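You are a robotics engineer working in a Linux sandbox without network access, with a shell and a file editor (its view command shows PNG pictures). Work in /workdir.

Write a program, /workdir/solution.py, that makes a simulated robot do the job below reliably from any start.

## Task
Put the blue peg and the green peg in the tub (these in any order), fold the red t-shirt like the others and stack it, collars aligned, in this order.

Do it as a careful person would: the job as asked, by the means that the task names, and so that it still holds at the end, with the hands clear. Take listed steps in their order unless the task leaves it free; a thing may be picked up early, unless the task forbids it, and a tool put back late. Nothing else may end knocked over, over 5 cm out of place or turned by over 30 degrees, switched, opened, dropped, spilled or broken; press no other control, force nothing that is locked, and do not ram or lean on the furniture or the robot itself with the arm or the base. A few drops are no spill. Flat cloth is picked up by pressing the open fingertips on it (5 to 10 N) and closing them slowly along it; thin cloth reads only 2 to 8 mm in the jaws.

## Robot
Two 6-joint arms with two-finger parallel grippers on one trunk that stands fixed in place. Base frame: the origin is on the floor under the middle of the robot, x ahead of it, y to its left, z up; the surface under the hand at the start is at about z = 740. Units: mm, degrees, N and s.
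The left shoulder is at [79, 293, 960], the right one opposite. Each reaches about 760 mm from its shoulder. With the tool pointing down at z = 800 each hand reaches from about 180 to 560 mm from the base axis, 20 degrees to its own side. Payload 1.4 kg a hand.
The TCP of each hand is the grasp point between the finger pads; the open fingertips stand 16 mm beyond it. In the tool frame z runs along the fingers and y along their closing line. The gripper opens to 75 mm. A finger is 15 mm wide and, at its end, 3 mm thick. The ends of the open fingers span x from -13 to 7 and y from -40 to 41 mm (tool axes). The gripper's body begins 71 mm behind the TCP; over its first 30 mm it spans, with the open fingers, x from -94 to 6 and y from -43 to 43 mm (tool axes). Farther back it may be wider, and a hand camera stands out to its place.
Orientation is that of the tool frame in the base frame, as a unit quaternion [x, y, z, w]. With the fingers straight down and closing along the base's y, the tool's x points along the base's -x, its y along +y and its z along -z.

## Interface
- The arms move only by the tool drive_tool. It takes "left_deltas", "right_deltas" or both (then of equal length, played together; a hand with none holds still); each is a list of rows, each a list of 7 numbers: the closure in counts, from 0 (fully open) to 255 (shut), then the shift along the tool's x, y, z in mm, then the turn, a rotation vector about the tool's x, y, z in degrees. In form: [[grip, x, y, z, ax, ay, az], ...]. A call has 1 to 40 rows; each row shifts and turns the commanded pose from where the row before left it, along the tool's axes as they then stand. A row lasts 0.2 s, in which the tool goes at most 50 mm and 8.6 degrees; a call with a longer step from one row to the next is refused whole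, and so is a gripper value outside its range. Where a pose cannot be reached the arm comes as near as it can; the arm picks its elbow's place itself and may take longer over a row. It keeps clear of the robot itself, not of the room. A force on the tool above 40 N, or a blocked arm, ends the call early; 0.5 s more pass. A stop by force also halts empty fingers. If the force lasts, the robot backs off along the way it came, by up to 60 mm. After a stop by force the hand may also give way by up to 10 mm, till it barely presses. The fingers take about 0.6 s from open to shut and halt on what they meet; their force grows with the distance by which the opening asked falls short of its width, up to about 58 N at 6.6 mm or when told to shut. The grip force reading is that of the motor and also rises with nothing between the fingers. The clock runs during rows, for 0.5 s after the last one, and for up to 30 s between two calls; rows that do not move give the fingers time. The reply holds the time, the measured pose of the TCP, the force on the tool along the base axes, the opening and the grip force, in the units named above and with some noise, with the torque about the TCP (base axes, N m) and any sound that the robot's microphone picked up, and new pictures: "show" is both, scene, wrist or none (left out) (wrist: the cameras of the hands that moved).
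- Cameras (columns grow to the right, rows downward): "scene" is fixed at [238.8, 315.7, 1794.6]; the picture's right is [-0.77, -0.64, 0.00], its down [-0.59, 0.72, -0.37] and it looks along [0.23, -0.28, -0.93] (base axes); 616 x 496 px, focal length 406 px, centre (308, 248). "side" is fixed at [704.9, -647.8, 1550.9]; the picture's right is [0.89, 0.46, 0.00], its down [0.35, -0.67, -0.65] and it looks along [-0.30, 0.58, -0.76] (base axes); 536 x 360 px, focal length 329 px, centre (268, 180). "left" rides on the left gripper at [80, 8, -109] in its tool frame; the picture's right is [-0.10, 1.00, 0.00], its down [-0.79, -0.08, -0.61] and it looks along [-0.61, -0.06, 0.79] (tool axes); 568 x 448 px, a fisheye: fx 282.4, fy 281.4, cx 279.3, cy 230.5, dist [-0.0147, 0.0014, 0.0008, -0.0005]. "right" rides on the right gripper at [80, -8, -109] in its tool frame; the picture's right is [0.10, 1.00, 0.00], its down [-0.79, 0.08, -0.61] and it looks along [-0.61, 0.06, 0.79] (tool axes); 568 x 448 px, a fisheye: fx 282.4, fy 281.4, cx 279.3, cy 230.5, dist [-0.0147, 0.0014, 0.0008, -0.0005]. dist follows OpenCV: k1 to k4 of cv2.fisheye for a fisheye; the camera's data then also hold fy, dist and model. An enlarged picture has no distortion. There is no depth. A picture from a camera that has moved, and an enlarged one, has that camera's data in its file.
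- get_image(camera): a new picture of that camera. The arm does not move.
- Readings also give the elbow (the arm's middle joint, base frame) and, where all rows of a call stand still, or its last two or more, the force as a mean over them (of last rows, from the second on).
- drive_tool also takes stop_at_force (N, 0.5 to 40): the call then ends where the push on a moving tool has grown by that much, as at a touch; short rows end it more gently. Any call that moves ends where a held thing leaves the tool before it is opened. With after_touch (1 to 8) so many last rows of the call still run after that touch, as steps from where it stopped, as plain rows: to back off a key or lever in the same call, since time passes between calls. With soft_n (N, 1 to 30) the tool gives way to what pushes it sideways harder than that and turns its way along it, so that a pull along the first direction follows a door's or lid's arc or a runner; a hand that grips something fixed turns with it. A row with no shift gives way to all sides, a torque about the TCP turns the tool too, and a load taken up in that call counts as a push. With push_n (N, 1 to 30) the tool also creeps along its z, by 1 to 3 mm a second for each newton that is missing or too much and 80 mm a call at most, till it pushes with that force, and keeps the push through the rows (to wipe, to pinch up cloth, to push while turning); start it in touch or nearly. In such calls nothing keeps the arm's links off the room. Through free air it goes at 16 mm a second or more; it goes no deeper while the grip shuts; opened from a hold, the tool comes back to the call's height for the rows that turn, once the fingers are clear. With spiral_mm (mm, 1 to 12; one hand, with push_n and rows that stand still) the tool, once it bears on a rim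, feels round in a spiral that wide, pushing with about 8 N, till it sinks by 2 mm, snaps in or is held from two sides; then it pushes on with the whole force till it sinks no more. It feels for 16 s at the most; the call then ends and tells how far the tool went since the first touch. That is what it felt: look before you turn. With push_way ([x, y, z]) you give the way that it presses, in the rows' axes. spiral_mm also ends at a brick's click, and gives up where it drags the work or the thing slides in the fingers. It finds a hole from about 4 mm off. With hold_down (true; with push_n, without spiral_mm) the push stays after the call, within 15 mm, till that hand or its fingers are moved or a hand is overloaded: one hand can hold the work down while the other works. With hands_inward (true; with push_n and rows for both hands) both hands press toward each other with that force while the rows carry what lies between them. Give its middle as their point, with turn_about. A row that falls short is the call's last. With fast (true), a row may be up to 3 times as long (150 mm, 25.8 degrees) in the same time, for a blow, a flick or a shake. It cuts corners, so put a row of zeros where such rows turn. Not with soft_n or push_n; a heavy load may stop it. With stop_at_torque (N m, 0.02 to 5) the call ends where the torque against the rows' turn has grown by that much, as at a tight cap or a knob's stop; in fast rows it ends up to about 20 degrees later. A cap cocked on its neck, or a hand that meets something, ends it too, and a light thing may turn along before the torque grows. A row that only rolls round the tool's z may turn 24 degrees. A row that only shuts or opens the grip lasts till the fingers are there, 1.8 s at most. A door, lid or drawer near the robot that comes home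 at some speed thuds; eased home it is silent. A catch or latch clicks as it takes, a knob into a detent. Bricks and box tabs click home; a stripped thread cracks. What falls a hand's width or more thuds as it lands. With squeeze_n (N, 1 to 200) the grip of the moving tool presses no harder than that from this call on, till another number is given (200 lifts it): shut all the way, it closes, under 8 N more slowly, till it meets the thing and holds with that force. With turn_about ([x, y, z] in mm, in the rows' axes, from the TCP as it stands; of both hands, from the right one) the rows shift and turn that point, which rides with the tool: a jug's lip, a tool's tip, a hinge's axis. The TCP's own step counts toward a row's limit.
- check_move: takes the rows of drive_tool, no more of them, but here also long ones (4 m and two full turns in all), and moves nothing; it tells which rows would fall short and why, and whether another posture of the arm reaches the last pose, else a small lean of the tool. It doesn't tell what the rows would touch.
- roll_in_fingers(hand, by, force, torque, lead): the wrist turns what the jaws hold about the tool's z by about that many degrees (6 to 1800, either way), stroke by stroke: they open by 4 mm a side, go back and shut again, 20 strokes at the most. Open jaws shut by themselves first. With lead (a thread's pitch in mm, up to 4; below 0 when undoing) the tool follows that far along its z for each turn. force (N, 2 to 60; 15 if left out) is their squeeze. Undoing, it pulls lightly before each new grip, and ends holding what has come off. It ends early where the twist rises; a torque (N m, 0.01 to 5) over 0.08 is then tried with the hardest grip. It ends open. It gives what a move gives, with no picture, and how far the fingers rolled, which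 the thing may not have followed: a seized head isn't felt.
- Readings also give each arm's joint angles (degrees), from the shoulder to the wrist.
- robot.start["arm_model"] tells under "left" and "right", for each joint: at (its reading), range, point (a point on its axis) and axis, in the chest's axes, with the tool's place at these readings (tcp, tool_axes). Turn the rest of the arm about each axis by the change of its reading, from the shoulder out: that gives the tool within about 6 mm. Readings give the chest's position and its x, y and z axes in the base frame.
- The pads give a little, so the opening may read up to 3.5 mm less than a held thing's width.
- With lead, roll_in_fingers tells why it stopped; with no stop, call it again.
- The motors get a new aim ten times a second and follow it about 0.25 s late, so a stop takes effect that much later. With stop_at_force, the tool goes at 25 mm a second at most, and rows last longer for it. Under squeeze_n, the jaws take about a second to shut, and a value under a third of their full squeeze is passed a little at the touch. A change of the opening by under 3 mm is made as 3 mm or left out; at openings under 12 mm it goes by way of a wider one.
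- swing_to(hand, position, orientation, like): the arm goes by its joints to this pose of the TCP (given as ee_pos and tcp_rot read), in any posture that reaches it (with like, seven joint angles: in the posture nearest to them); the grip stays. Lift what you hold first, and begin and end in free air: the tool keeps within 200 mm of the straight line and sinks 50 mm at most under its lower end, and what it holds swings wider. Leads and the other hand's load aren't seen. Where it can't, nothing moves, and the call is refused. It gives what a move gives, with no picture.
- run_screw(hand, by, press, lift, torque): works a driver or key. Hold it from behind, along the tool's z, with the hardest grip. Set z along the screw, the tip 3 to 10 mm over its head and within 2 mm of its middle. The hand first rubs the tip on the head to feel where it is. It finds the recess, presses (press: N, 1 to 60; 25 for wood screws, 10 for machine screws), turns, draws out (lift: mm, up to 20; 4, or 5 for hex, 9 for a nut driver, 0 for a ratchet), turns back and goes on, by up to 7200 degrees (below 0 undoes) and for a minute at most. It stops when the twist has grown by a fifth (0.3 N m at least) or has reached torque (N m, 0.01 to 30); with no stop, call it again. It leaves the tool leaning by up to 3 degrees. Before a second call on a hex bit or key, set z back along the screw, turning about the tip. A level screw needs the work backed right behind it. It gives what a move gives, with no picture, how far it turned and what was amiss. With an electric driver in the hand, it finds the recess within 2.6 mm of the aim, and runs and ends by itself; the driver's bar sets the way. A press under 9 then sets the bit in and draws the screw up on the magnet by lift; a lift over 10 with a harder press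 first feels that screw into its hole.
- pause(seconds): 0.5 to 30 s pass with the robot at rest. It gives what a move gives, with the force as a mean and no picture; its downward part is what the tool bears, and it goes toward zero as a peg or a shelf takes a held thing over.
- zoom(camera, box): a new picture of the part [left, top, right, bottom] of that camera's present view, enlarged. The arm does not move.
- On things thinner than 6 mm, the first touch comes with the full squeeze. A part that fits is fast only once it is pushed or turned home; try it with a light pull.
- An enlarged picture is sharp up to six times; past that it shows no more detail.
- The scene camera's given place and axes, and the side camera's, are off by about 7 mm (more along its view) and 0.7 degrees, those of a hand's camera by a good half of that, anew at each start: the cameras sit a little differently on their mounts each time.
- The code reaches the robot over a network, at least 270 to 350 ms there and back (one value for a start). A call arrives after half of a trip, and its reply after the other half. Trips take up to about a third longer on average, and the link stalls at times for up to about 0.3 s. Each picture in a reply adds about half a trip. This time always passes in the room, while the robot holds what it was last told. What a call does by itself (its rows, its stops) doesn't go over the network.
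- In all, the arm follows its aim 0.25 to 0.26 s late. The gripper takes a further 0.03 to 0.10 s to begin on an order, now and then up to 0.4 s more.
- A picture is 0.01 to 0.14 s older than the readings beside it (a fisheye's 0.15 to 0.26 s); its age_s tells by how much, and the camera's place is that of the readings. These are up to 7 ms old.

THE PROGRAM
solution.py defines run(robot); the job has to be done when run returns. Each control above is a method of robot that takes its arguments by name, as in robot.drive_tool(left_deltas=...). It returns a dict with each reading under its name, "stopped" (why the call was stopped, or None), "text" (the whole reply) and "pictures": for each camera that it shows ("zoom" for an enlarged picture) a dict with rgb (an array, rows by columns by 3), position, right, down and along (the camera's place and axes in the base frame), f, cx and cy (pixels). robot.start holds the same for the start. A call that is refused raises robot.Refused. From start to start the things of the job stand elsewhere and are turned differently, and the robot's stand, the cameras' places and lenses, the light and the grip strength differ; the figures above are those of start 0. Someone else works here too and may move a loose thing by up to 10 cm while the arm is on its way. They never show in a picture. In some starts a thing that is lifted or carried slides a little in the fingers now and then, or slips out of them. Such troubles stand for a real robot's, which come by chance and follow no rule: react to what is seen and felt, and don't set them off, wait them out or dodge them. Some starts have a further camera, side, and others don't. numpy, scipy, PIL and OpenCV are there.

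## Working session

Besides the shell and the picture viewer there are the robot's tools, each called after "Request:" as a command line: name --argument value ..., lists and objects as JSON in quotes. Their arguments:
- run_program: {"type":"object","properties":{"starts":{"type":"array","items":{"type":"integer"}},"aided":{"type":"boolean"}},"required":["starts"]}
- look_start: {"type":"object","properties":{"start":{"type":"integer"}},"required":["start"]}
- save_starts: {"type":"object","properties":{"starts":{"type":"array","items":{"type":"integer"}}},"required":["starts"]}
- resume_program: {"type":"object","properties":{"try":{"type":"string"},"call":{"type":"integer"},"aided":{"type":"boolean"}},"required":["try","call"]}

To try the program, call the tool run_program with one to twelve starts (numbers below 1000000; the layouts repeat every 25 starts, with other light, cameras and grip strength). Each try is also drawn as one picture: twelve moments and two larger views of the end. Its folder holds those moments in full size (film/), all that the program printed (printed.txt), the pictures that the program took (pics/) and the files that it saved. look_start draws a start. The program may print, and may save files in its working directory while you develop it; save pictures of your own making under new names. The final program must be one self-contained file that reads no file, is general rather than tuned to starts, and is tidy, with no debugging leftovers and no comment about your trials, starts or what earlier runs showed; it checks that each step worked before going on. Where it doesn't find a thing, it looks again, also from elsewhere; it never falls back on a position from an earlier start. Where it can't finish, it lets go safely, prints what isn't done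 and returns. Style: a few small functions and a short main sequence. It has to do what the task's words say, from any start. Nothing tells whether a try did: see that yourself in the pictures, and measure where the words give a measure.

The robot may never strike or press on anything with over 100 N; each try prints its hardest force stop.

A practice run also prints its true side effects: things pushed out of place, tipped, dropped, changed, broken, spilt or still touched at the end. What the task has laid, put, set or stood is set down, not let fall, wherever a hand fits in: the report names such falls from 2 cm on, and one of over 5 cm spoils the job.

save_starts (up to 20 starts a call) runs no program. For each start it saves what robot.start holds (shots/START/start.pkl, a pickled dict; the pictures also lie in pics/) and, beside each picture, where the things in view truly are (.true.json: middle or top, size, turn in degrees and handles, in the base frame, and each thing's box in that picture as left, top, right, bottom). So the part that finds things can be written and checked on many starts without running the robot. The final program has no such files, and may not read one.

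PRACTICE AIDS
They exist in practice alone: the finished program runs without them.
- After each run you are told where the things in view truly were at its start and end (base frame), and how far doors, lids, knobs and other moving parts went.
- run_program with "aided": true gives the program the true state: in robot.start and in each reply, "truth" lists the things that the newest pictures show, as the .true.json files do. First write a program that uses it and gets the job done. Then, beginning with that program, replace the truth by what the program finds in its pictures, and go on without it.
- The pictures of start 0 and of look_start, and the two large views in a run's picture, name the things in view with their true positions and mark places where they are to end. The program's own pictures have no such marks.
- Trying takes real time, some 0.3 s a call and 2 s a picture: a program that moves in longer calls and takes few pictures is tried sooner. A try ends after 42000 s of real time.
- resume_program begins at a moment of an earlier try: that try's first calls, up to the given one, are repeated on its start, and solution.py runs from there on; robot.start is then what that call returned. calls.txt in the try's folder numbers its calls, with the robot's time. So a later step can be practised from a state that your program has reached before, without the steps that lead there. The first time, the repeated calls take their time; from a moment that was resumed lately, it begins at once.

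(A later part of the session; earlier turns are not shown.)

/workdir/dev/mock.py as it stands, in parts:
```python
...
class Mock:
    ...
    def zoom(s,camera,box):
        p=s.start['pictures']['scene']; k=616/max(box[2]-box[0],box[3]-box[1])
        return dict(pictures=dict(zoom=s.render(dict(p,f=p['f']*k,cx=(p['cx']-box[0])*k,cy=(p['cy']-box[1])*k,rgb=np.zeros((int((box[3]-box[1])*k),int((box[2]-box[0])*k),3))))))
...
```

```bash
cd /workdir/runs; for s in 0 26 52 78 4 30 56 82 8 34 61 12; do echo "== $s"; grep -E "TROUBLE|PEGFAIL|FAILED|SHIRT|PACKET|PLAN|steep|RESULT|PILE|crease|MISSED|shoulders" 017_start$s/log.txt | cut -c1-160; done
```

```text
== 0
[  131] TROUBLE the peg is not in the jaws
[  440] TROUBLE the right hand cannot reach [ 478. -135.  827.]
[  999] TROUBLE the right hand cannot reach [ 479. -135.  827.]
[ 1338] TROUBLE the right hand cannot reach [ 478. -134.  827.]
[ 1577] TROUBLE the right hand cannot reach [ 480. -133.  827.]
[ 2331] TROUBLE the right hand cannot reach [ 481. -133.  827.]
[ 2577] PEGFAIL the blue peg is not in the tub
[ 2599] PILE hand [ 325.1 -401.6] 4.0 [217.8 180.4] [-1.3 -0.6]
[ 2601] PILE [ 322.4 -406.2]
[ 2603] SHIRT [223.6  13.5] -0.4 430 163 [103.1 255.9] [194.4 202.1]
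[ 2884] SHIRT [216.8  13. ] -0.2 437 163 [105.8 256.2] [196.7 201.4]
[ 4897] shoulders [31.1 83.6 22.5 89. ]
[ 5400] FAILED ~~~~~~~~~~^^^^^^^
    crease, radius = u[np.abs(v) < 50].max() - shirt.length / 2, shirt.length / 2 - held + P['over']
== 26
[ 1062] TROUBLE the right hand cannot reach [452. -89. 825.]
[ 1433] TROUBLE the right hand cannot reach [450. -80. 825.]
[ 2118] TROUBLE the right hand cannot reach [458. -94. 826.]
[ 3978] PILE hand [ 269.4 -420.8] 0.6 [218.6 180. ] [-1.4  0.5]
[ 3979] PILE [ 266.2 -422.2]
[ 3981] SHIRT [ 476.5 -362.2] 74.4 183 150 [ 83.2 198.9] [122.5 165. ]
[ 3982] FAILED Traceback (most recent call last):
== 52
[  859] PILE hand [ 291.7 -393. ] 3.6 [217.3 179.8] [-0.4  0.8]
[  860] PILE [ 298.8 -392.5]
[  862] SHIRT [182.3 -40. ] 7.0 443 161 [110.8 254. ] [200.9 197.1]
[ 1091] SHIRT [194.3 -42.4] 8.0 445 161 [114.7 255.5] [201.5 198.6]
[ 3600] shoulders [35.9 88.8 24.7 86.5]
[ 3910] crease 46.09102201557047
[ 4205] PILE hand [ 291.6 -392.9] 3.6 [217.4 179.8] [-0.5  0.8]
[ 4207] PILE [ 299.4 -392.1]
[ 4209] PACKET [380.6 -12.4] 7.9 [191.5 211. ] fill 0.88
[ 4209] PLAN 5 4 0 0
[ 4209] steep 36 over [0. 0.]
[ 5770] RESULT [25.3 -2. ] [ 3.4 25.1] -1.5
[ 5771] FAILED Traceback (most recent call last):
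== 78
[  409] TROUBLE the green peg is not where it was seen
[  431] TROUBLE the green peg is not where it was seen
[  455] TROUBLE the green peg is not where it was seen
[  481] TROUBLE the green peg is not where it was seen
[  509] TROUBLE the green peg is not where it was seen
[ 1003] PILE hand [ 347.8 -383.5] 20.4 [220.4 180.6] [-2.7  0.2]
[ 1005] PILE [ 354.5 -389.9]
[ 1008] SHIRT [223.9 -36.7] 4.0 442 164 [107.9 255.7] [195.3 202.7]
[ 1211] SHIRT [216.4 -36.5] 4.0 444 164 [110.3 255.3] [196.8 200.3]
[ 3703] shoulders [31.2 93.9 31.  92.9]
[ 4006] crease 36.228449965391746
[ 4312] PILE hand [ 347.1 -385. ] 20.4 [219.2 180.1] [-2.1  0.5]
[ 4314] PILE [ 354.2 -390.3]
[ 4316] PACKET [390.8 -19.7] 0.6 [226.5 226.4] fill 0.79
[ 4316] PLAN 0 4 0 0
[ 4316] steep 18 over [40. -0.]
[ 5980] RESULT [33.6 -4. ] [-1.8 29.6] -1.7
[ 5981] FAILED Traceback (most recent call last):
== 4
[ 1007] PILE hand [ 269. -351.] 10.2 [219.9 181.6] [-1.  -0.4]
[ 1008] PILE [ 274.3 -352.1]
[ 1010] SHIRT [187.8  72.6] 5.4 431 162 [107.7 257.7] [205.  194.3]
[ 1239] SHIRT [188.   73.2] 5.2 439 161 [114.  257.3] [205.5 194.1]
[ 1379] SHIRT [190.7  76.9] 4.2 443 161 [111.2 256.2] [205.  196.9]
[ 3902] shoulders [ 31.3  91.7  35.8 101.4]
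[ 4154] crease 51.44488911807477
[ 4485] PILE hand [ 269.5 -351.7] 10.8 [220.4 181.6] [-1.4  0.5]
[ 4487] PILE [ 275.  -353.3]
[ 4489] PACKET [381.5  78.1] 3.5 [213.3 222. ] fill 0.82
[ 4489] PLAN 5 4 0 -20
[ 4489] steep 39 over [20. -0.]
[ 6060] RESULT [40.6 -9.9] [-10.2  20. ] -2.2
[ 6061] FAILED Traceback (most recent call last):
== 30
[  614] PILE hand [ 271.4 -324.8] -1.2 [218.2 179.6] [-1.8 -0.2]
[  615] PILE [ 272.2 -336.2]
[  616] SHIRT [184.9  84.4] 4.2 445 164 [110.5 256.6] [199.4 200.6]
[  830] SHIRT [194.4  81.3] 5.0 446 163 [111.5 256.5] [200.8 200.6]
[ 3287] shoulders [40.1 97.1 35.2 90.8]
[ 3663] crease 55.99588984884622
[ 3956] PILE hand [ 271.3 -326.1] -1.2 [218.2 178.3] [-2.1  0.2]
[ 3957] PILE [ 272.2 -336.8]
[ 3959] PACKET [388.9 101.8] -2.3 [226.7 220.6] fill 0.81
[ 3959] PLAN 10 4 0 0
[ 3959] steep 45 over [20. -0.]
[ 5469] RESULT [39.1 -3.3] [-0.4 53.4] 2.8
[ 5472] FAILED Traceback (most recent call last):
== 56
[  755] PILE hand [ 338.8 -459.2] -19.0 [218.5 180.7] [-2.4  0.1]
[  757] PILE [ 346.7 -466.1]
[  759] SHIRT [260.8  13.4] 1.8 441 160 [115.5 244.3] [198.5 186.4]
[ 1025] SHIRT [218.1  14.8] 1.4 448 162 [106.4 246. ] [194.3 193.3]
[ 1216] SHIRT [217.1  14.1] 1.6 447 162 [106.  246.1] [193.8 192.7]
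[ 3590] shoulders [ 44.6  98.9  34.5 100.9]
[ 3906] crease 50.51846471192766
[ 4218] PILE hand [ 339.7 -460.3] -18.4 [219.5 180.9] [-2.6  0.3]
[ 4219] PILE [ 347.2 -466.4]
[ 4221] PACKET [414.3  19.6] 1.9 [230.7 212.5] fill 0.84
[ 4223] PLAN 5 4 8 40
[ 4223] steep 33 over [0. 0.]
[ 5401] FAILED ^^
== 82
[  915] PILE hand [ 312.2 -387.1] 1.4 [218.3 178.7] [-2.8  0.3]
[  917] PILE [ 318.8 -393.2]
[  919] SHIRT [183.7  41.4] 2.8 444 162 [115.5 254.1] [200.6 195.3]
[ 1144] SHIRT [193.1  38.5] 3.4 447 160 [115.5 255.5] [200.9 199.7]
[ 3620] shoulders [31.4 94.1 22.3 80. ]
[ 3920] crease 32.76621468994961
[ 4198] PILE hand [ 312.2 -388. ] 1.4 [218.3 179.4] [-2.3  0. ]
[ 4200] PILE [ 318.4 -393.1]
[ 4201] PACKET [374.3  55.4] 6.8 [229.9 207.2] fill 0.87
[ 4202] PLAN 0 4 0 0
[ 4202] steep 30 over [40.  0.]
[ 5822] RESULT [33.6 -9.7] [ 2.3 24.9] -2.1
[ 5824] FAILED Traceback (most recent call last):
== 8
[ 1125] PILE hand [ 288.5 -441.5] 13.2 [218.1 181.7] [-1.7  0.1]
[ 1126] PILE [ 287.4 -449.2]
[ 1128] SHIRT [212.5 -16.9] 3.6 442 165 [106.9 256. ] [198.7 199.9]
[ 3627] shoulders [35.2 94.4 23.3 85.2]
[ 3946] crease 47.20081821094868
[ 4250] PILE hand [ 289.9 -441.4] 13.2 [219.  182.1] [-2.3 -0. ]
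[ 4252] PILE [ 288.2 -448.9]
[ 4254] PACKET [387.3   4.3] -2.9 [203.6 200.7] fill 0.89
[ 4254] PLAN 5 4 0 -20
[ 4254] steep 24 over [20. -0.]
[ 6025] RESULT [38.9 10.7] [12.6 33.9] 0.6
[ 6026] FAILED Traceback (most recent call last):
== 34
[  432] TROUBLE the green peg is not where it was seen
[  464] TROUBLE the green peg is not where it was seen
[  499] TROUBLE the green peg is not where it was seen
[  959] PILE hand [ 314.4 -446.8] -0.2 [216.3 178.4] [-1.4  0.5]
[  961] PILE [ 315.9 -452.1]
[  963] SHIRT [236.1   8.5] -0.4 437 160 [113.  248.5] [201.4 187.7]
[ 1197] SHIRT [221.7   9.8] -1.4 440 162 [105.  249.2] [191.6 196.3]
[ 1341] SHIRT [215.7  10.2] -1.6 440 163 [104.1 248.9] [190.2 197.4]
[ 3658] shoulders [ 33.3 102.   33.1  93.5]
[ 3968] crease 45.817263926047474
[ 4269] PILE hand [ 314.4 -447.8] 0.0 [216. 180.] [-1.3  1. ]
[ 4270] PILE [ 315.4 -452.6]
[ 4272] PACKET [408.   11.2] -2.3 [230.4 226.7] fill 0.85
[ 4272] PLAN 10 4 0 0
[ 4272] steep 21 over [20.  0.]
[ 5950] RESULT [ 52.6 -11.2] [11.4 35.1] -2.0
[ 5951] FAILED Traceback (most recent call last):
== 61
[  762] TROUBLE the right hand cannot reach [ 715. -399.  820.]
[  847] PILE hand [ 324.8 -381.3] 11.6 [218.8 180.2] [-1.9 -0.2]
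[  849] PILE [ 320.8 -388.2]
[  851] SHIRT [253.9  24.1] 3.4 440 162 [110.6 252.2] [196.2 198.3]
[ 1146] SHIRT [215.7  25.3] 2.8 444 163 [111.  253.1] [197.2 199.4]
[ 3599] shoulders [36.9 94.8 24.8 71.9]
[ 3946] crease 47.65609907349125
[ 4241] PILE hand [ 324.4 -382. ] 11.8 [219.3 180.1] [-2.1 -0.2]
[ 4243] PILE [ 320.8 -388. ]
[ 4245] PACKET [404.1  49. ] -3.2 [220.  237.9] fill 0.76
[ 4245] PLAN 5 4 0 0
[ 4245] steep 27 over [0. 0.]
[ 5808] RESULT [ 34.7 -16.7] [16.3 33. ] -4.6
[ 5810] FAILED Traceback (most recent call last):
== 12
[  934] PILE hand [ 278.3 -484.9] 23.4 [218.5 181.3] [-2.3  0.5]
[  936] PILE [ 275.2 -488.9]
[  938] SHIRT [160.4 -75. ] 0.2 438 159 [115.6 252.8] [211.6 186. ]
[ 1207] SHIRT [187.3 -77. ] 0.6 444 162 [113.8 255. ] [202.4 197.5]
[ 1357] SHIRT [197.  -79.3] 0.8 444 162 [113.8 255.9] [202.6 198. ]
[ 3743] shoulders [23.6 86.8 23.1 85.2]
[ 4025] crease 35.57716457567659
[ 4505] PILE hand [ 278.3 -484.4] 23.8 [218.8 180.7] [-2.5  0.5]
[ 4507] PILE [ 274.9 -488.9]
[ 4509] PACKET [379.7 -73.9] -1.0 [228.7 207. ] fill 0.86
[ 4509] PLAN 15 14 24 -30
[ 4509] steep 18 over [20.  0.]
[ 6080] RESULT [ 65.  -11.2] [17.7 33.9] -9.6
[ 6081] FAILED Traceback (most recent call last):
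```

```bash
cd /workdir/dev; cat sheet.py; python3 sheet.py 4 400 '017_start*/packet.png' && cp ../m0.png ../m1.png; python3 sheet.py 4 400 '017_start*/final.png'; ls ../runs/017_start52 ../runs/017_start52/pics
```

```text
import sys,glob,cv2,numpy as np,os
# sheet.py cols width glob...   (globs relative to /workdir/runs; 'L' = last run number)
cols=int(sys.argv[1]);W=int(sys.argv[2]);last=sorted(os.listdir('/workdir/runs'))[-1][:3]
fs=[]
for g in sys.argv[3:]:
    g,*sl=g.split('@');f=sorted(glob.glob('/workdir/runs/'+(last+g[1:] if g[0]=='L' else g)))
    fs+=eval('f['+sl[0]+']') if sl else f
I=[cv2.imread(f) for f in fs];H=int(W*np.median([i.shape[0]/i.shape[1] for i in I]));O=[]
for f,i in zip(fs,I):
    s=min(W/i.shape[1],H/i.shape[0]);i=cv2.resize(i,None,fx=s,fy=s,interpolation=cv2.INTER_AREA)[:H,:W]
    i=cv2.copyMakeBorder(i,0,H-i.shape[0],0,W-i.shape[1],0);cv2.putText(i,f.split('runs/')[1].replace('pics/','').replace('_start','s')[:-4],(3,14),0,.5,(0,255,255),1);O.append(i)
while len(O)%cols:O.append(O[0]*0)
cv2.imwrite('/workdir/m0.png',np.vstack([np.hstack(O[k:k+cols]) for k in range(0,len(O),cols)]));print(len(fs))
10
9
../runs/017_start52:
calls.txt
film
film.png
final.png
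lag.txt
log.txt
o00.png
o01.png
o02.png
o03.png
o04.png
o05.png
packet.png
pics
printed.txt
solution.py
state_cal.txt
state_final.txt
state_o00.txt
state_o01.txt
state_o02.txt
state_o03.txt
state_o04.txt
state_o05.txt
state_packet.txt

../runs/017_start52/pics:
000_left.json
000_left.png
000_right.json
000_right.png
000_scene.json
000_scene.png
000_side.json
000_side.png
003_zoom.json
003_zoom.png
006_left.json
006_left.png
007_left.json
007_left.png
008_left.json
008_left.png
010_left.json
010_left.png
011_left.json
011_left.png
013_left.json
013_left.png
017_right.json
017_right.png
018_right.json
018_right.png
020_right.json
020_right.png
021_right.json
021_right.png
023_right.json
023_right.png
024_right.json
024_right.png
027_zoom.json
027_zoom.png
028_zoom.json
028_zoom.png
031_left.json
031_left.png
045_zoom.json
045_zoom.png
046_zoom.json
046_zoom.png
049_right.json
049_right.png
054_right.json
054_right.png
060_right.json
060_right.png
063_zoom.json
063_zoom.png
064_zoom.json
064_zoom.png
066_left.json
066_left.png
080_zoom.json
080_zoom.png
082_left.json
082_left.png
084_left.json
084_left.png
087_zoom.json
087_zoom.png
089_right.json
089_right.png
094_right.json
094_right.png
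099_right.json
099_right.png
102_zoom.json
102_zoom.png
104_right.json
104_right.png
106_zoom.json
106_zoom.png
107_zoom.json
107_zoom.png
118_zoom.json
118_zoom.png
120_right.json
120_right.png
129_zoom.json
129_zoom.png
131_right.json
131_right.png
139_zoom.json
139_zoom.png
141_left.json
141_left.png
149_zoom.json
149_zoom.png
152_left.json
152_left.png
160_zoom.json
160_zoom.png
164_left.json
164_left.png
164_right.json
164_right.png
169_zoom.json
169_zoom.png
176_zoom.json
176_zoom.png
178_right.json
178_right.png
180_zoom.json
180_zoom.png
181_zoom.json
181_zoom.png
189_left.json
189_left.png
189_right.json
189_right.png
190_left.json
190_left.png
190_right.json
190_right.png
193_left.json
193_left.png
194_right.json
194_right.png
199_right.json
199_right.png
202_zoom.json
202_zoom.png
```

View /workdir/m1.png

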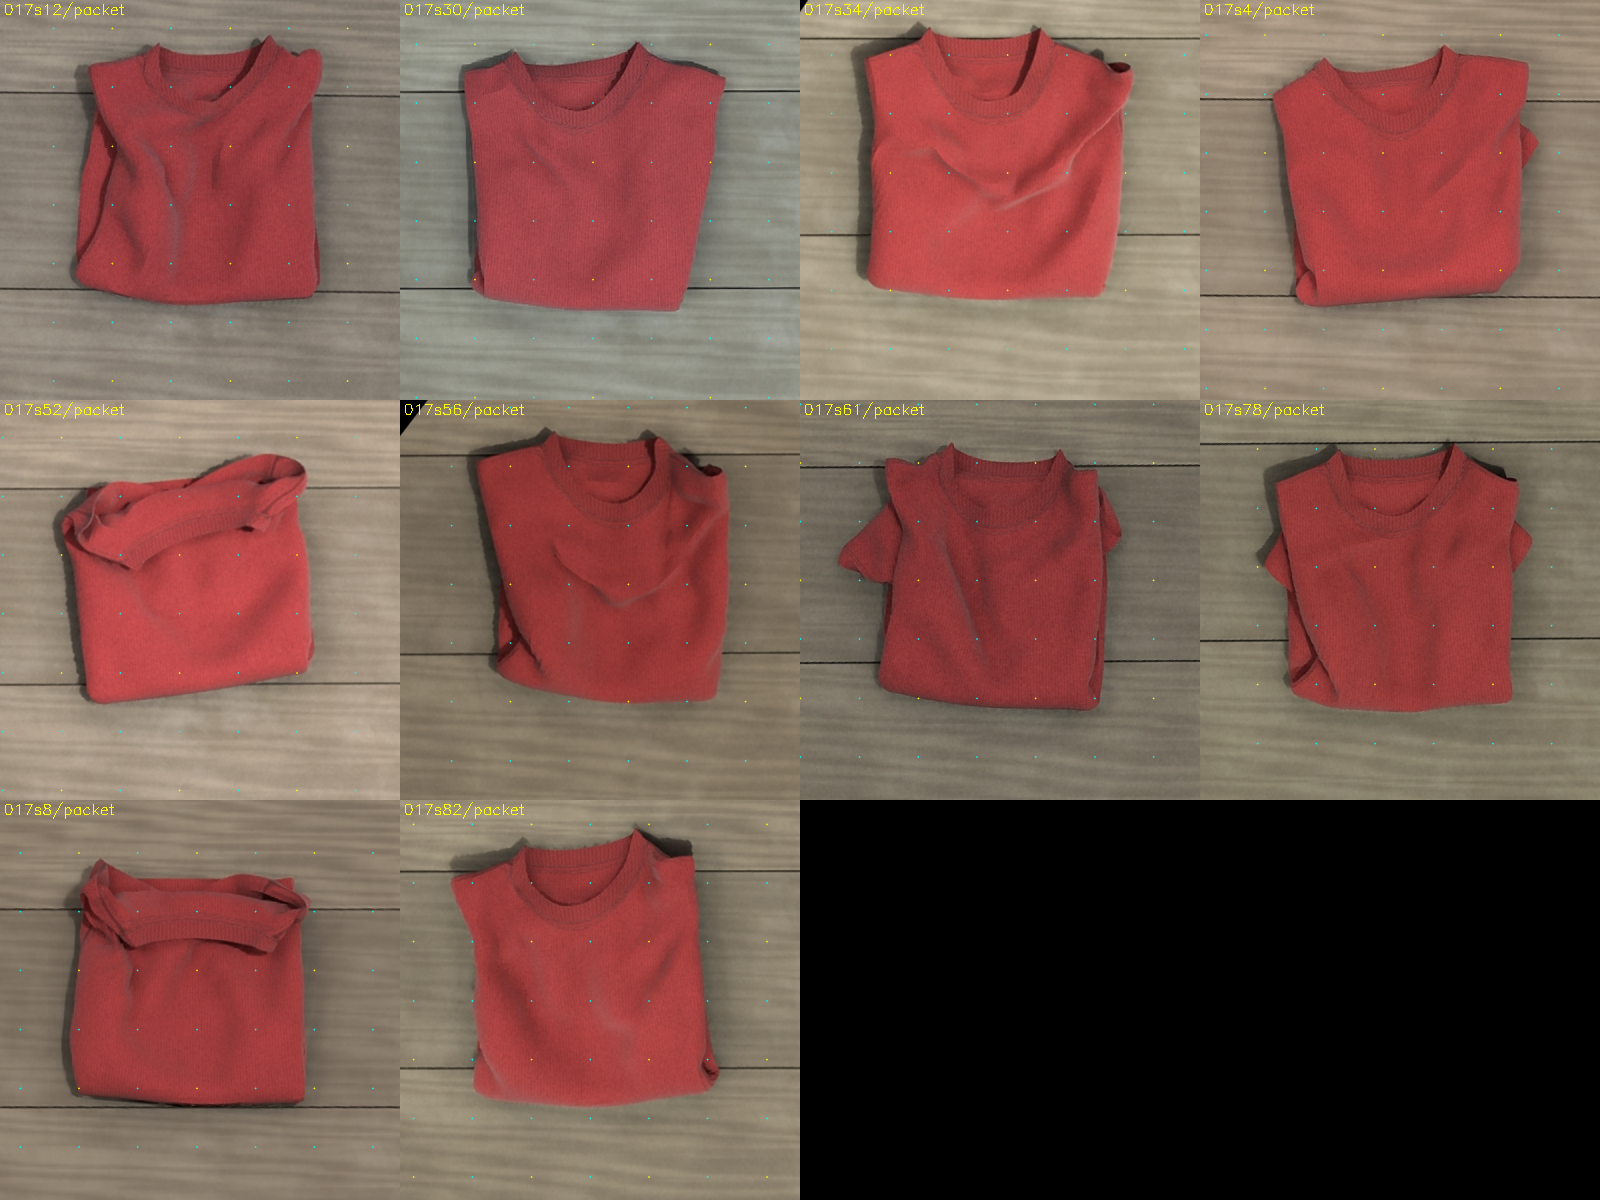

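View /workdir/m0.png

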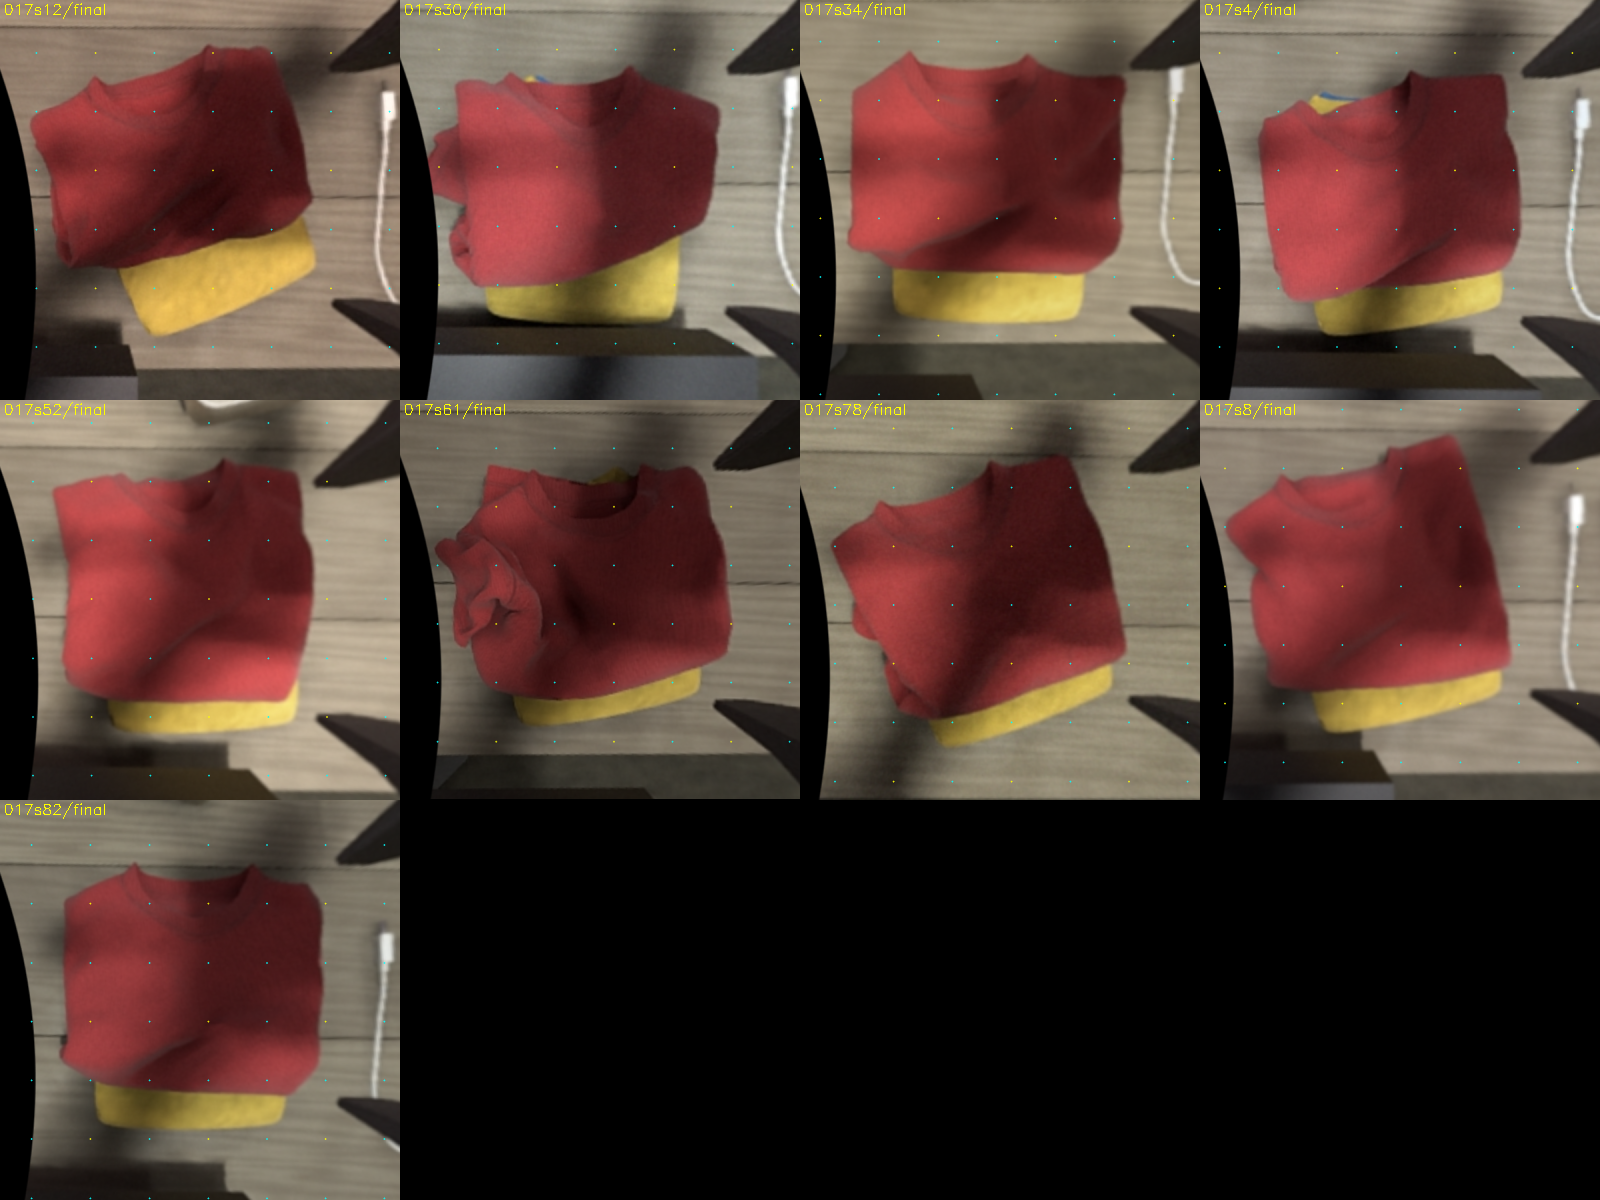

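```bash
cd /workdir/dev; python3 - <<'E'
import glob,os
fs=[]
for s in (12,30,34,4,52,61,78,8,82):
    f=sorted(glob.glob(f'/workdir/runs/017_start{s}/pics/*zoom.png'))[-1]
    fs.append(f.split('runs/')[1])
os.system('python3 sheet.py 3 530 '+' '.join(fs))
E
cp ../m0.png ../m1.png; python3 sheet.py 3 530 '017_start52/pics/1[89]*_left.png' '017_start52/pics/1[89]*_right.png' '017_start52/pics/178*right.png'
```

```text
9
8
```

View /workdir/m1.png

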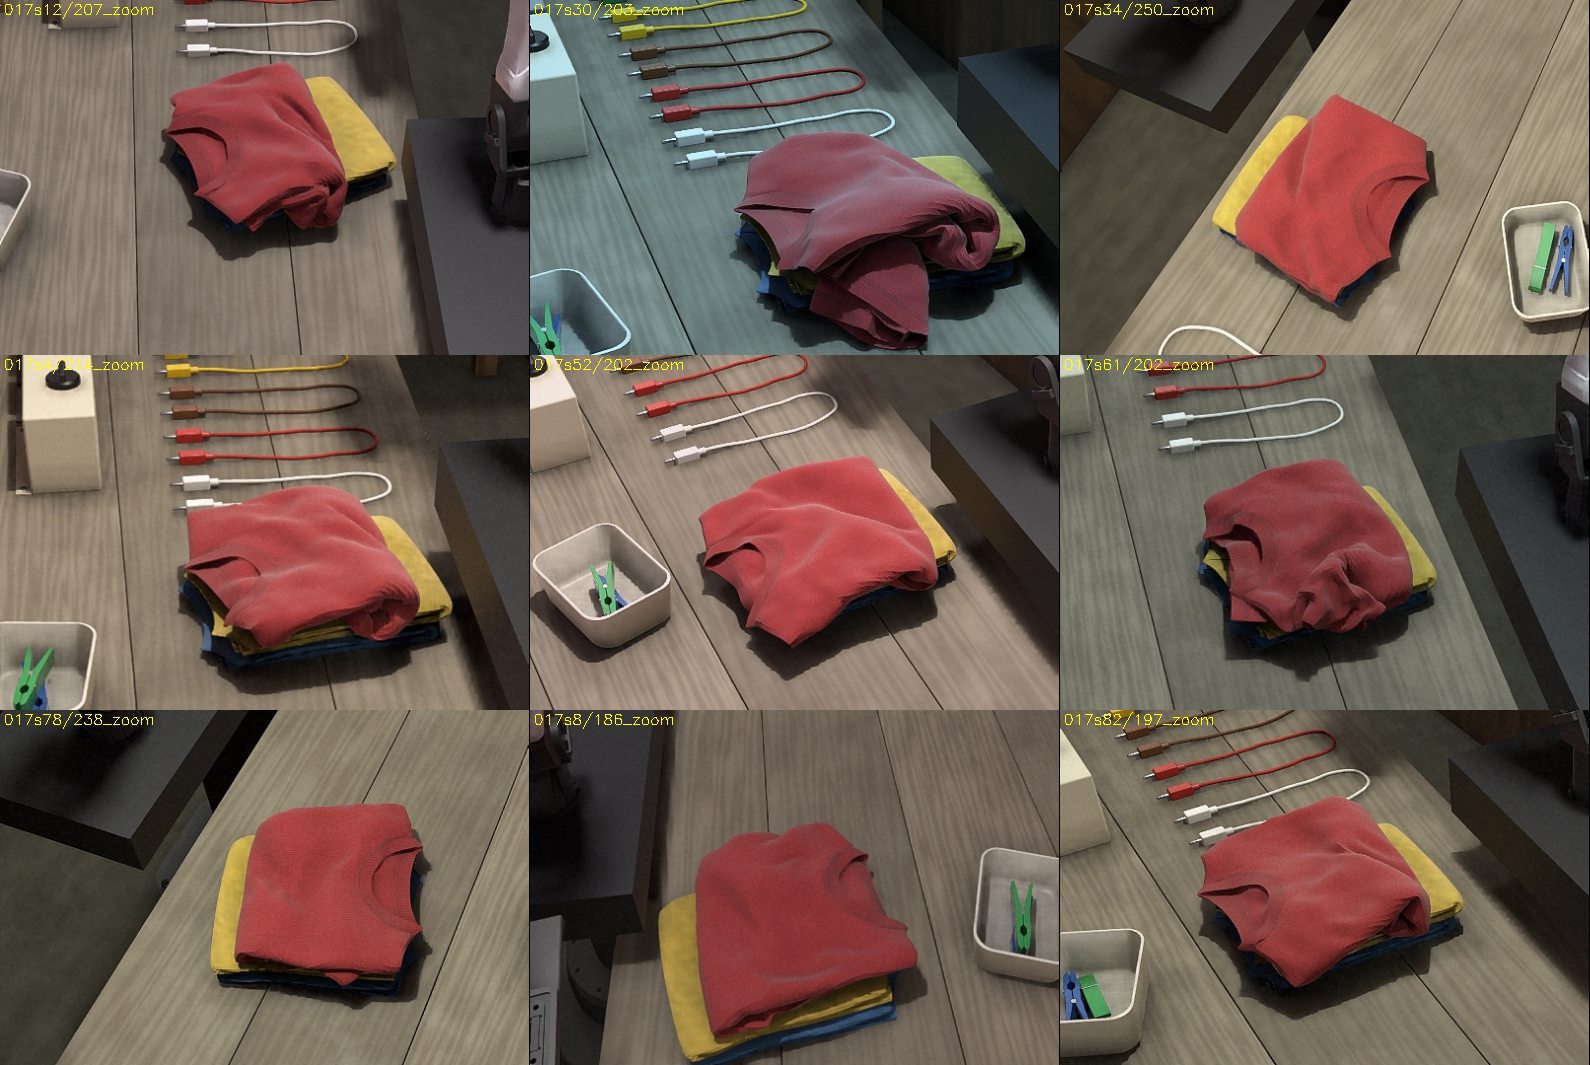

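View /workdir/m0.png

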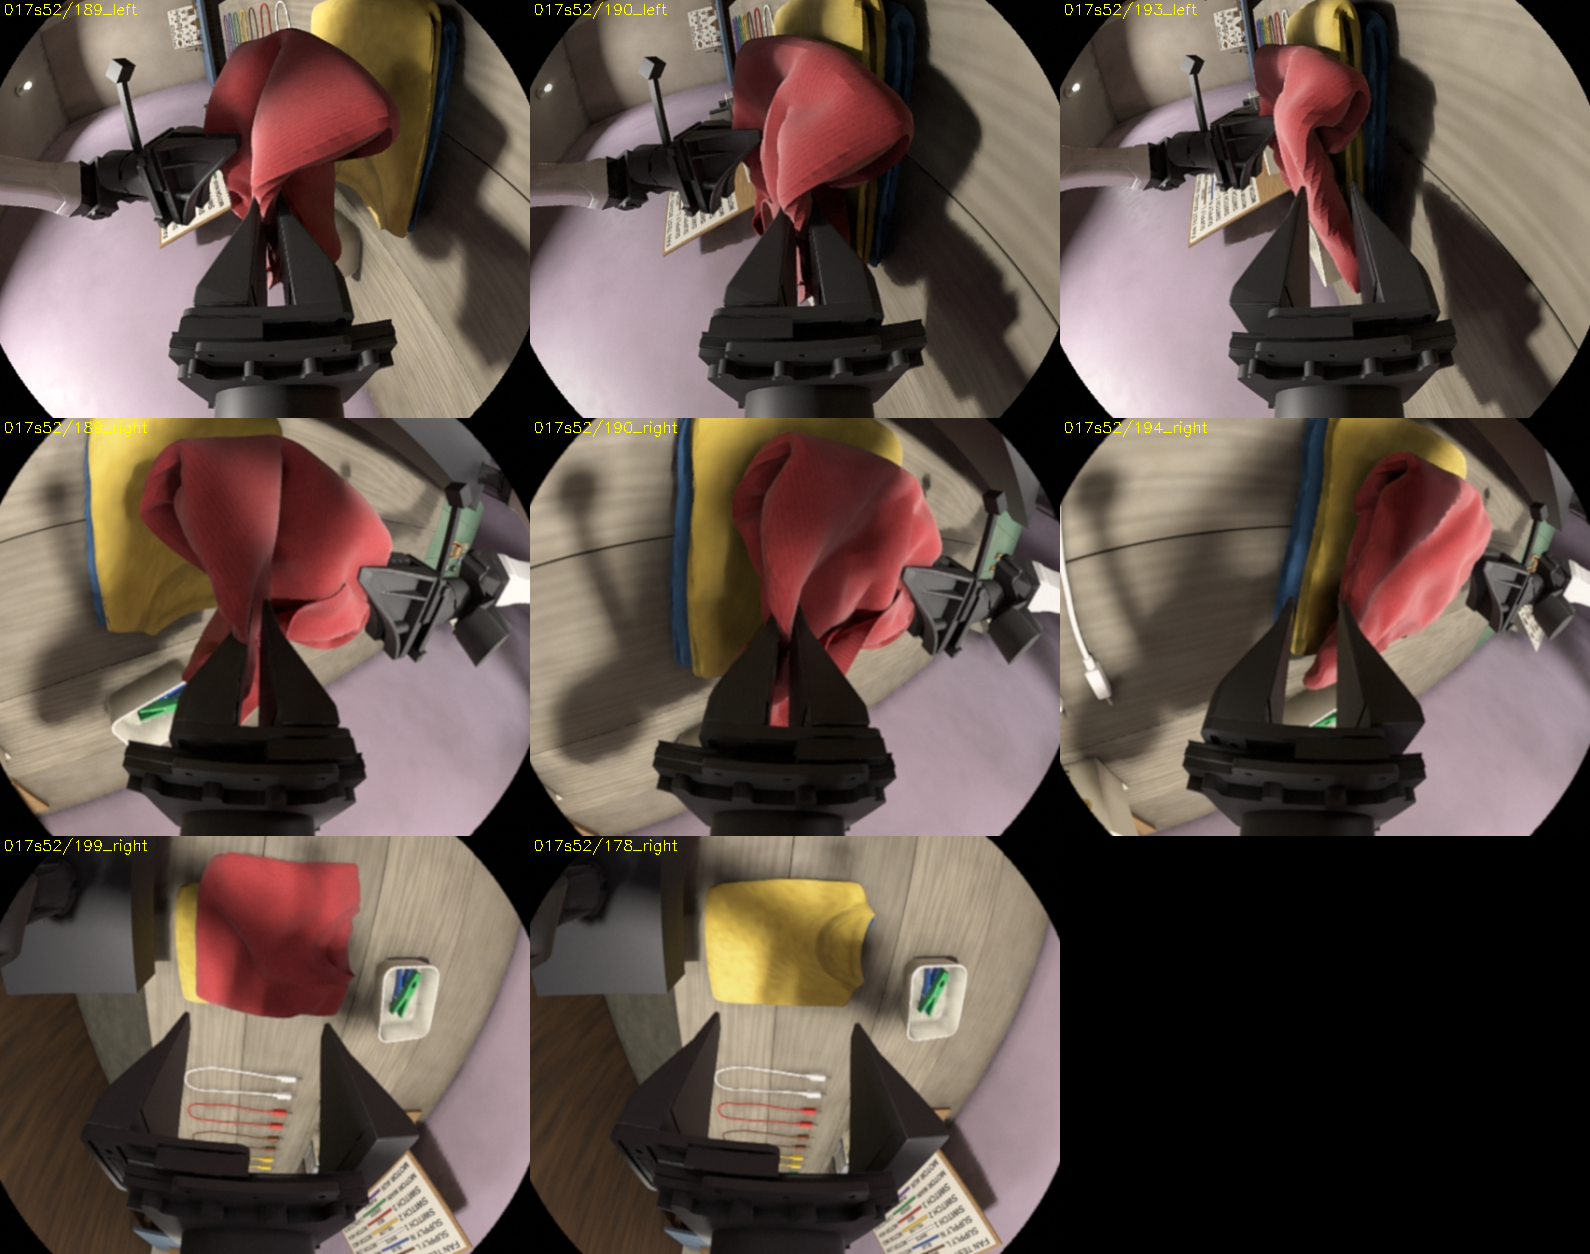

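```bash
cd /workdir/runs; for s in 0 52 78 4 30 56 82 8 34 61 12; do echo "== $s $(head -1 017_start$s/log.txt | cut -c8-)"; grep -E "LOOK|hem " 017_start$s/log.txt | cut -c8-150; done; cd ../dev; python3 - <<'E'
import glob,os
fs=[]
for s in (12,30,34,4,52,56,61,78,8,82,0):
    f=sorted(glob.glob(f'/workdir/runs/017_start{s}/o*.png'))[-1]
    fs.append(f.split('runs/')[1])
os.system('python3 sheet.py 4 400 '+' '.join(fs))
E
```

```text
== 0  {}
 hem right [ 0.3 -0.  -1. ] [ 0.4  0.1 -0.9]
 LOOK [217.   13.7] -0.6 [139 253 227 164 164 162 162 161] [121 205 236 179 113  91  83  80]
 LOOK [218.7  11. ] -0.1 [140 254 226 165 164 162 161 160] [106  97  96  93  91  88  82  79]
 hem left [ 0.3 -0.  -1. ] [ 0.4 -0.1 -0.9]
 LOOK [225.4  17.6] -1.1 [115 215 233 184 117  89  76  69] [102  99  97  94  91  88  81  78]
 LOOK [227.2  23.3] -2.2 [84 94 91 90 88 88 77 72] [100  99 100  99  93  88  80  76]
== 52  {'sag': 19, 'ahead': 0}
 hem right [ 0.2  0.  -1. ] [ 0.4  0.1 -0.9]
 LOOK [197.8 -44.4] 7.7 [132 248 228 163 162 161 160 159] [106 192 233 175 113  91  85  84]
 LOOK [200.8 -48.9] 8.7 [128 249 227 163 162 160 158 157] [102  98  89  83  92  92  86  86]
 hem left [ 0.1  0.  -1. ] [ 0.3 -0.  -0.9]
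 LOOK [207.5 -49.7] 11.2 [108 193 235 178 107  88  86  84] [99 97 93 91 94 91 84 83]
 LOOK [207.3 -46.8] 10.8 [87 87 89 89 89 87 87 85] [99 98 94 92 95 92 85 83]
== 78  {'over': 18, 'd': 0, 'ahead': 40}
 hem left [ 0.2  0.  -1. ] [ 0.5 -0.  -0.9]
 LOOK [220.  -34.2] 5.4 [104 196 239 184 113  89  84  81] [131 252 226 165 165 165 164 164]
 LOOK [220.1 -30.6] 4.8 [ 94 105  92  87  86  87  83  82] [122 252 226 166 166 165 164 163]
 hem right [ 0.3  0.  -1. ] [ 0.4  0.1 -0.9]
 LOOK [224.6 -28.4] 3.6 [108 103  93  90  87  87  83  80] [107 191 226 166  96  89  82  79]
 LOOK [225.1 -32.4] 4.4 [106 102  94  91  88  87  81  79] [104 101  97  95  93  88  83  81]
== 4  {}
 hem left [ 0.6  0.  -0.8] [ 0.6  0.2 -0.8]
 LOOK [193.6  75.5] 2.4 [133 249 229 162 161 159 157 157] [105 184 232 173 100  69  74  65]
 LOOK [194.8  72. ] 3.0 [127 250 229 164 162 160 157 156] [ 99 111  93  80  76  70  69  66]
 hem left [ 0.1  0.  -1. ] [ 0.2 -0.  -1. ]
 LOOK [197.1  72. ] 3.9 [105 208 233 185 124  99  91  89] [104 110  94  81  80  69  67  62]
 LOOK [198.   75.9] 3.4 [101 104  95  91  89  90  89  88] [103 109  95  83  81  69  66  61]
== 30  {'over': 34, 'd': 10}
 hem left [ 0.6  0.1 -0.8] [ 0.6  0.2 -0.8]
 LOOK [197.   81.4] 3.4 [132 248 228 163 163 163 162 162] [108 180 225 162  84  67  58  57]
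 LOOK [197.8  79.7] 3.7 [130 250 228 164 163 163 162 161] [103 111  86  88  77  67  59  57]
 hem left [ 0.1  0.  -1. ] [ 0.2 -0.  -1. ]
 LOOK [201.4  81.4] 4.5 [ 99 199 243 192 124  92  90  88] [103 109  88  90  79  67  57  54]
 LOOK [200.7  80.1] 4.7 [ 92 104  95  86  88  91  91  88] [ 95 104  86  89  78  67  58  54]
== 56  {'sag': 19, 'ahead': 0}
 hem right [ 0.3  0.  -0.9] [ 0.5  0.1 -0.9]
 LOOK [218.   16.3] 0.5 [133 246 216 158 159 162 163 163] [109 198 251 194 119  95  92  87]
 LOOK [219.1  13.5] 1.0 [128 245 216 159 160 161 162 162] [103 114  99  97  95  92  86  83]
 hem left [ 0.2  0.  -1. ] [ 0.4 -0.1 -0.9]
 LOOK [223.9  13.2] 2.4 [ 85 189 230 182 123  97  81  81] [113 111 102 100  96  91  84  82]
 LOOK [224.3  20.8] 1.1 [ 84 103  90  82  83  85  82  81] [111 109 103 102  98  91  83  80]
== 82  {'over': 18, 'd': 0, 'ahead': 40}
 hem right [ 0.3  0.  -0.9] [ 0.5  0.1 -0.9]
 LOOK [201.8  31.7] 3.7 [130 247 229 162 161 160 159 159] [114 194 228 167 101  89  83  82]
 LOOK [203.7  27.8] 4.5 [127 249 229 163 162 160 158 158] [99 90 93 92 92 89 84 83]
 hem left [ 0.1  0.  -1. ] [ 0.3 -0.  -1. ]
 LOOK [206.4  25.1] 6.0 [103 196 236 183 120  96  88  83] [94 91 93 93 93 89 83 81]
 LOOK [206.8  28. ] 5.4 [106 105  98  94  91  92  87  84] [92 90 94 94 93 88 82 81]
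== 8  {}
 hem right [ 0.3  0.  -1. ] [ 0.4  0.1 -0.9]
 LOOK [210.5 -15.7] 2.5 [129 252 226 163 165 165 166 166] [115 204 242 184 119  95  89  88]
 LOOK [212.8 -18.6] 3.1 [133 253 226 164 165 165 165 164] [105 101  94  93  92  89  88  86]
 hem left [ 0.2  0.  -1. ] [ 0.4 -0.  -0.9]
 LOOK [217.1 -16.4] 3.7 [104 206 233 185 119  91  81  78] [102 100  96  95  93  89  87  84]
 LOOK [217.5 -10.3] 2.7 [ 98 105  93  89  86  88  81  79] [97 99 97 97 94 90 86 84]
== 34  {'over': 34, 'd': 10}
 hem left [ 0.3 -0.  -1. ] [ 0.4 -0.1 -0.9]
 LOOK [215.1   8.4] 0.1 [103 200 248 192 111  91  82  79] [143 249 217 160 161 162 163 163]
 LOOK [215.6  11. ] -0.3 [ 96 108  93  88  84  84  80  78] [132 247 216 161 162 162 163 163]
 hem right [ 0.2  0.  -1. ] [ 0.4  0.1 -0.9]
 LOOK [220.3  13.1] -2.0 [109 107  94  91  84  84  80  78] [110 195 211 120 109  94  92  96]
 LOOK [221.1  11.4] -1.7 [109 106  94  91  85  84  79  77] [99 97 92 95 94 93 92 93]
== 61  {'sag': 19, 'ahead': 0}
 hem right [ 0.3  0.  -0.9] [ 0.5  0.1 -0.8]
 LOOK [220.5  22.7] 1.5 [132 251 226 163 163 163 163 163] [110 190 233 169  99  90 103  93]
 LOOK [221.1  21. ] 1.7 [131 251 225 164 164 163 163 163] [ 94  91  89  90  88  88 100  92]
 hem left [ 0.2  0.  -1. ] [ 0.4 -0.1 -0.9]
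 LOOK [224.7  25.6] 1.9 [101 202 231 181 119  94  96  95] [90 91 93 93 89 87 94 89]
 LOOK [225.   24.3] 2.3 [ 95 106  98  90  90  93  95  94] [79 86 90 92 90 87 98 90]
== 12  {}
 hem left [ 0.3  0.  -0.9] [ 0.5 -0.1 -0.8]
 LOOK [201.4 -74.8] 1.3 [110 205 232 178 115  98  93  92] [133 249 229 163 162 161 160 160]
 LOOK [202.1 -72.7] 1.0 [101  99  93  93  94  95  92  91] [131 251 228 163 162 161 160 160]
 hem right [ 0.2  0.  -1. ] [ 0.3  0.1 -1. ]
 LOOK [206.1 -73.1] 0.3 [99 99 94 95 95 94 91 90] [116 205 228 174 119  92  83  79]
 LOOK [207.7 -77.7] 1.3 [98 99 96 96 95 95 89 88] [ 96 101  96  95  96  93  84  81]
11
```

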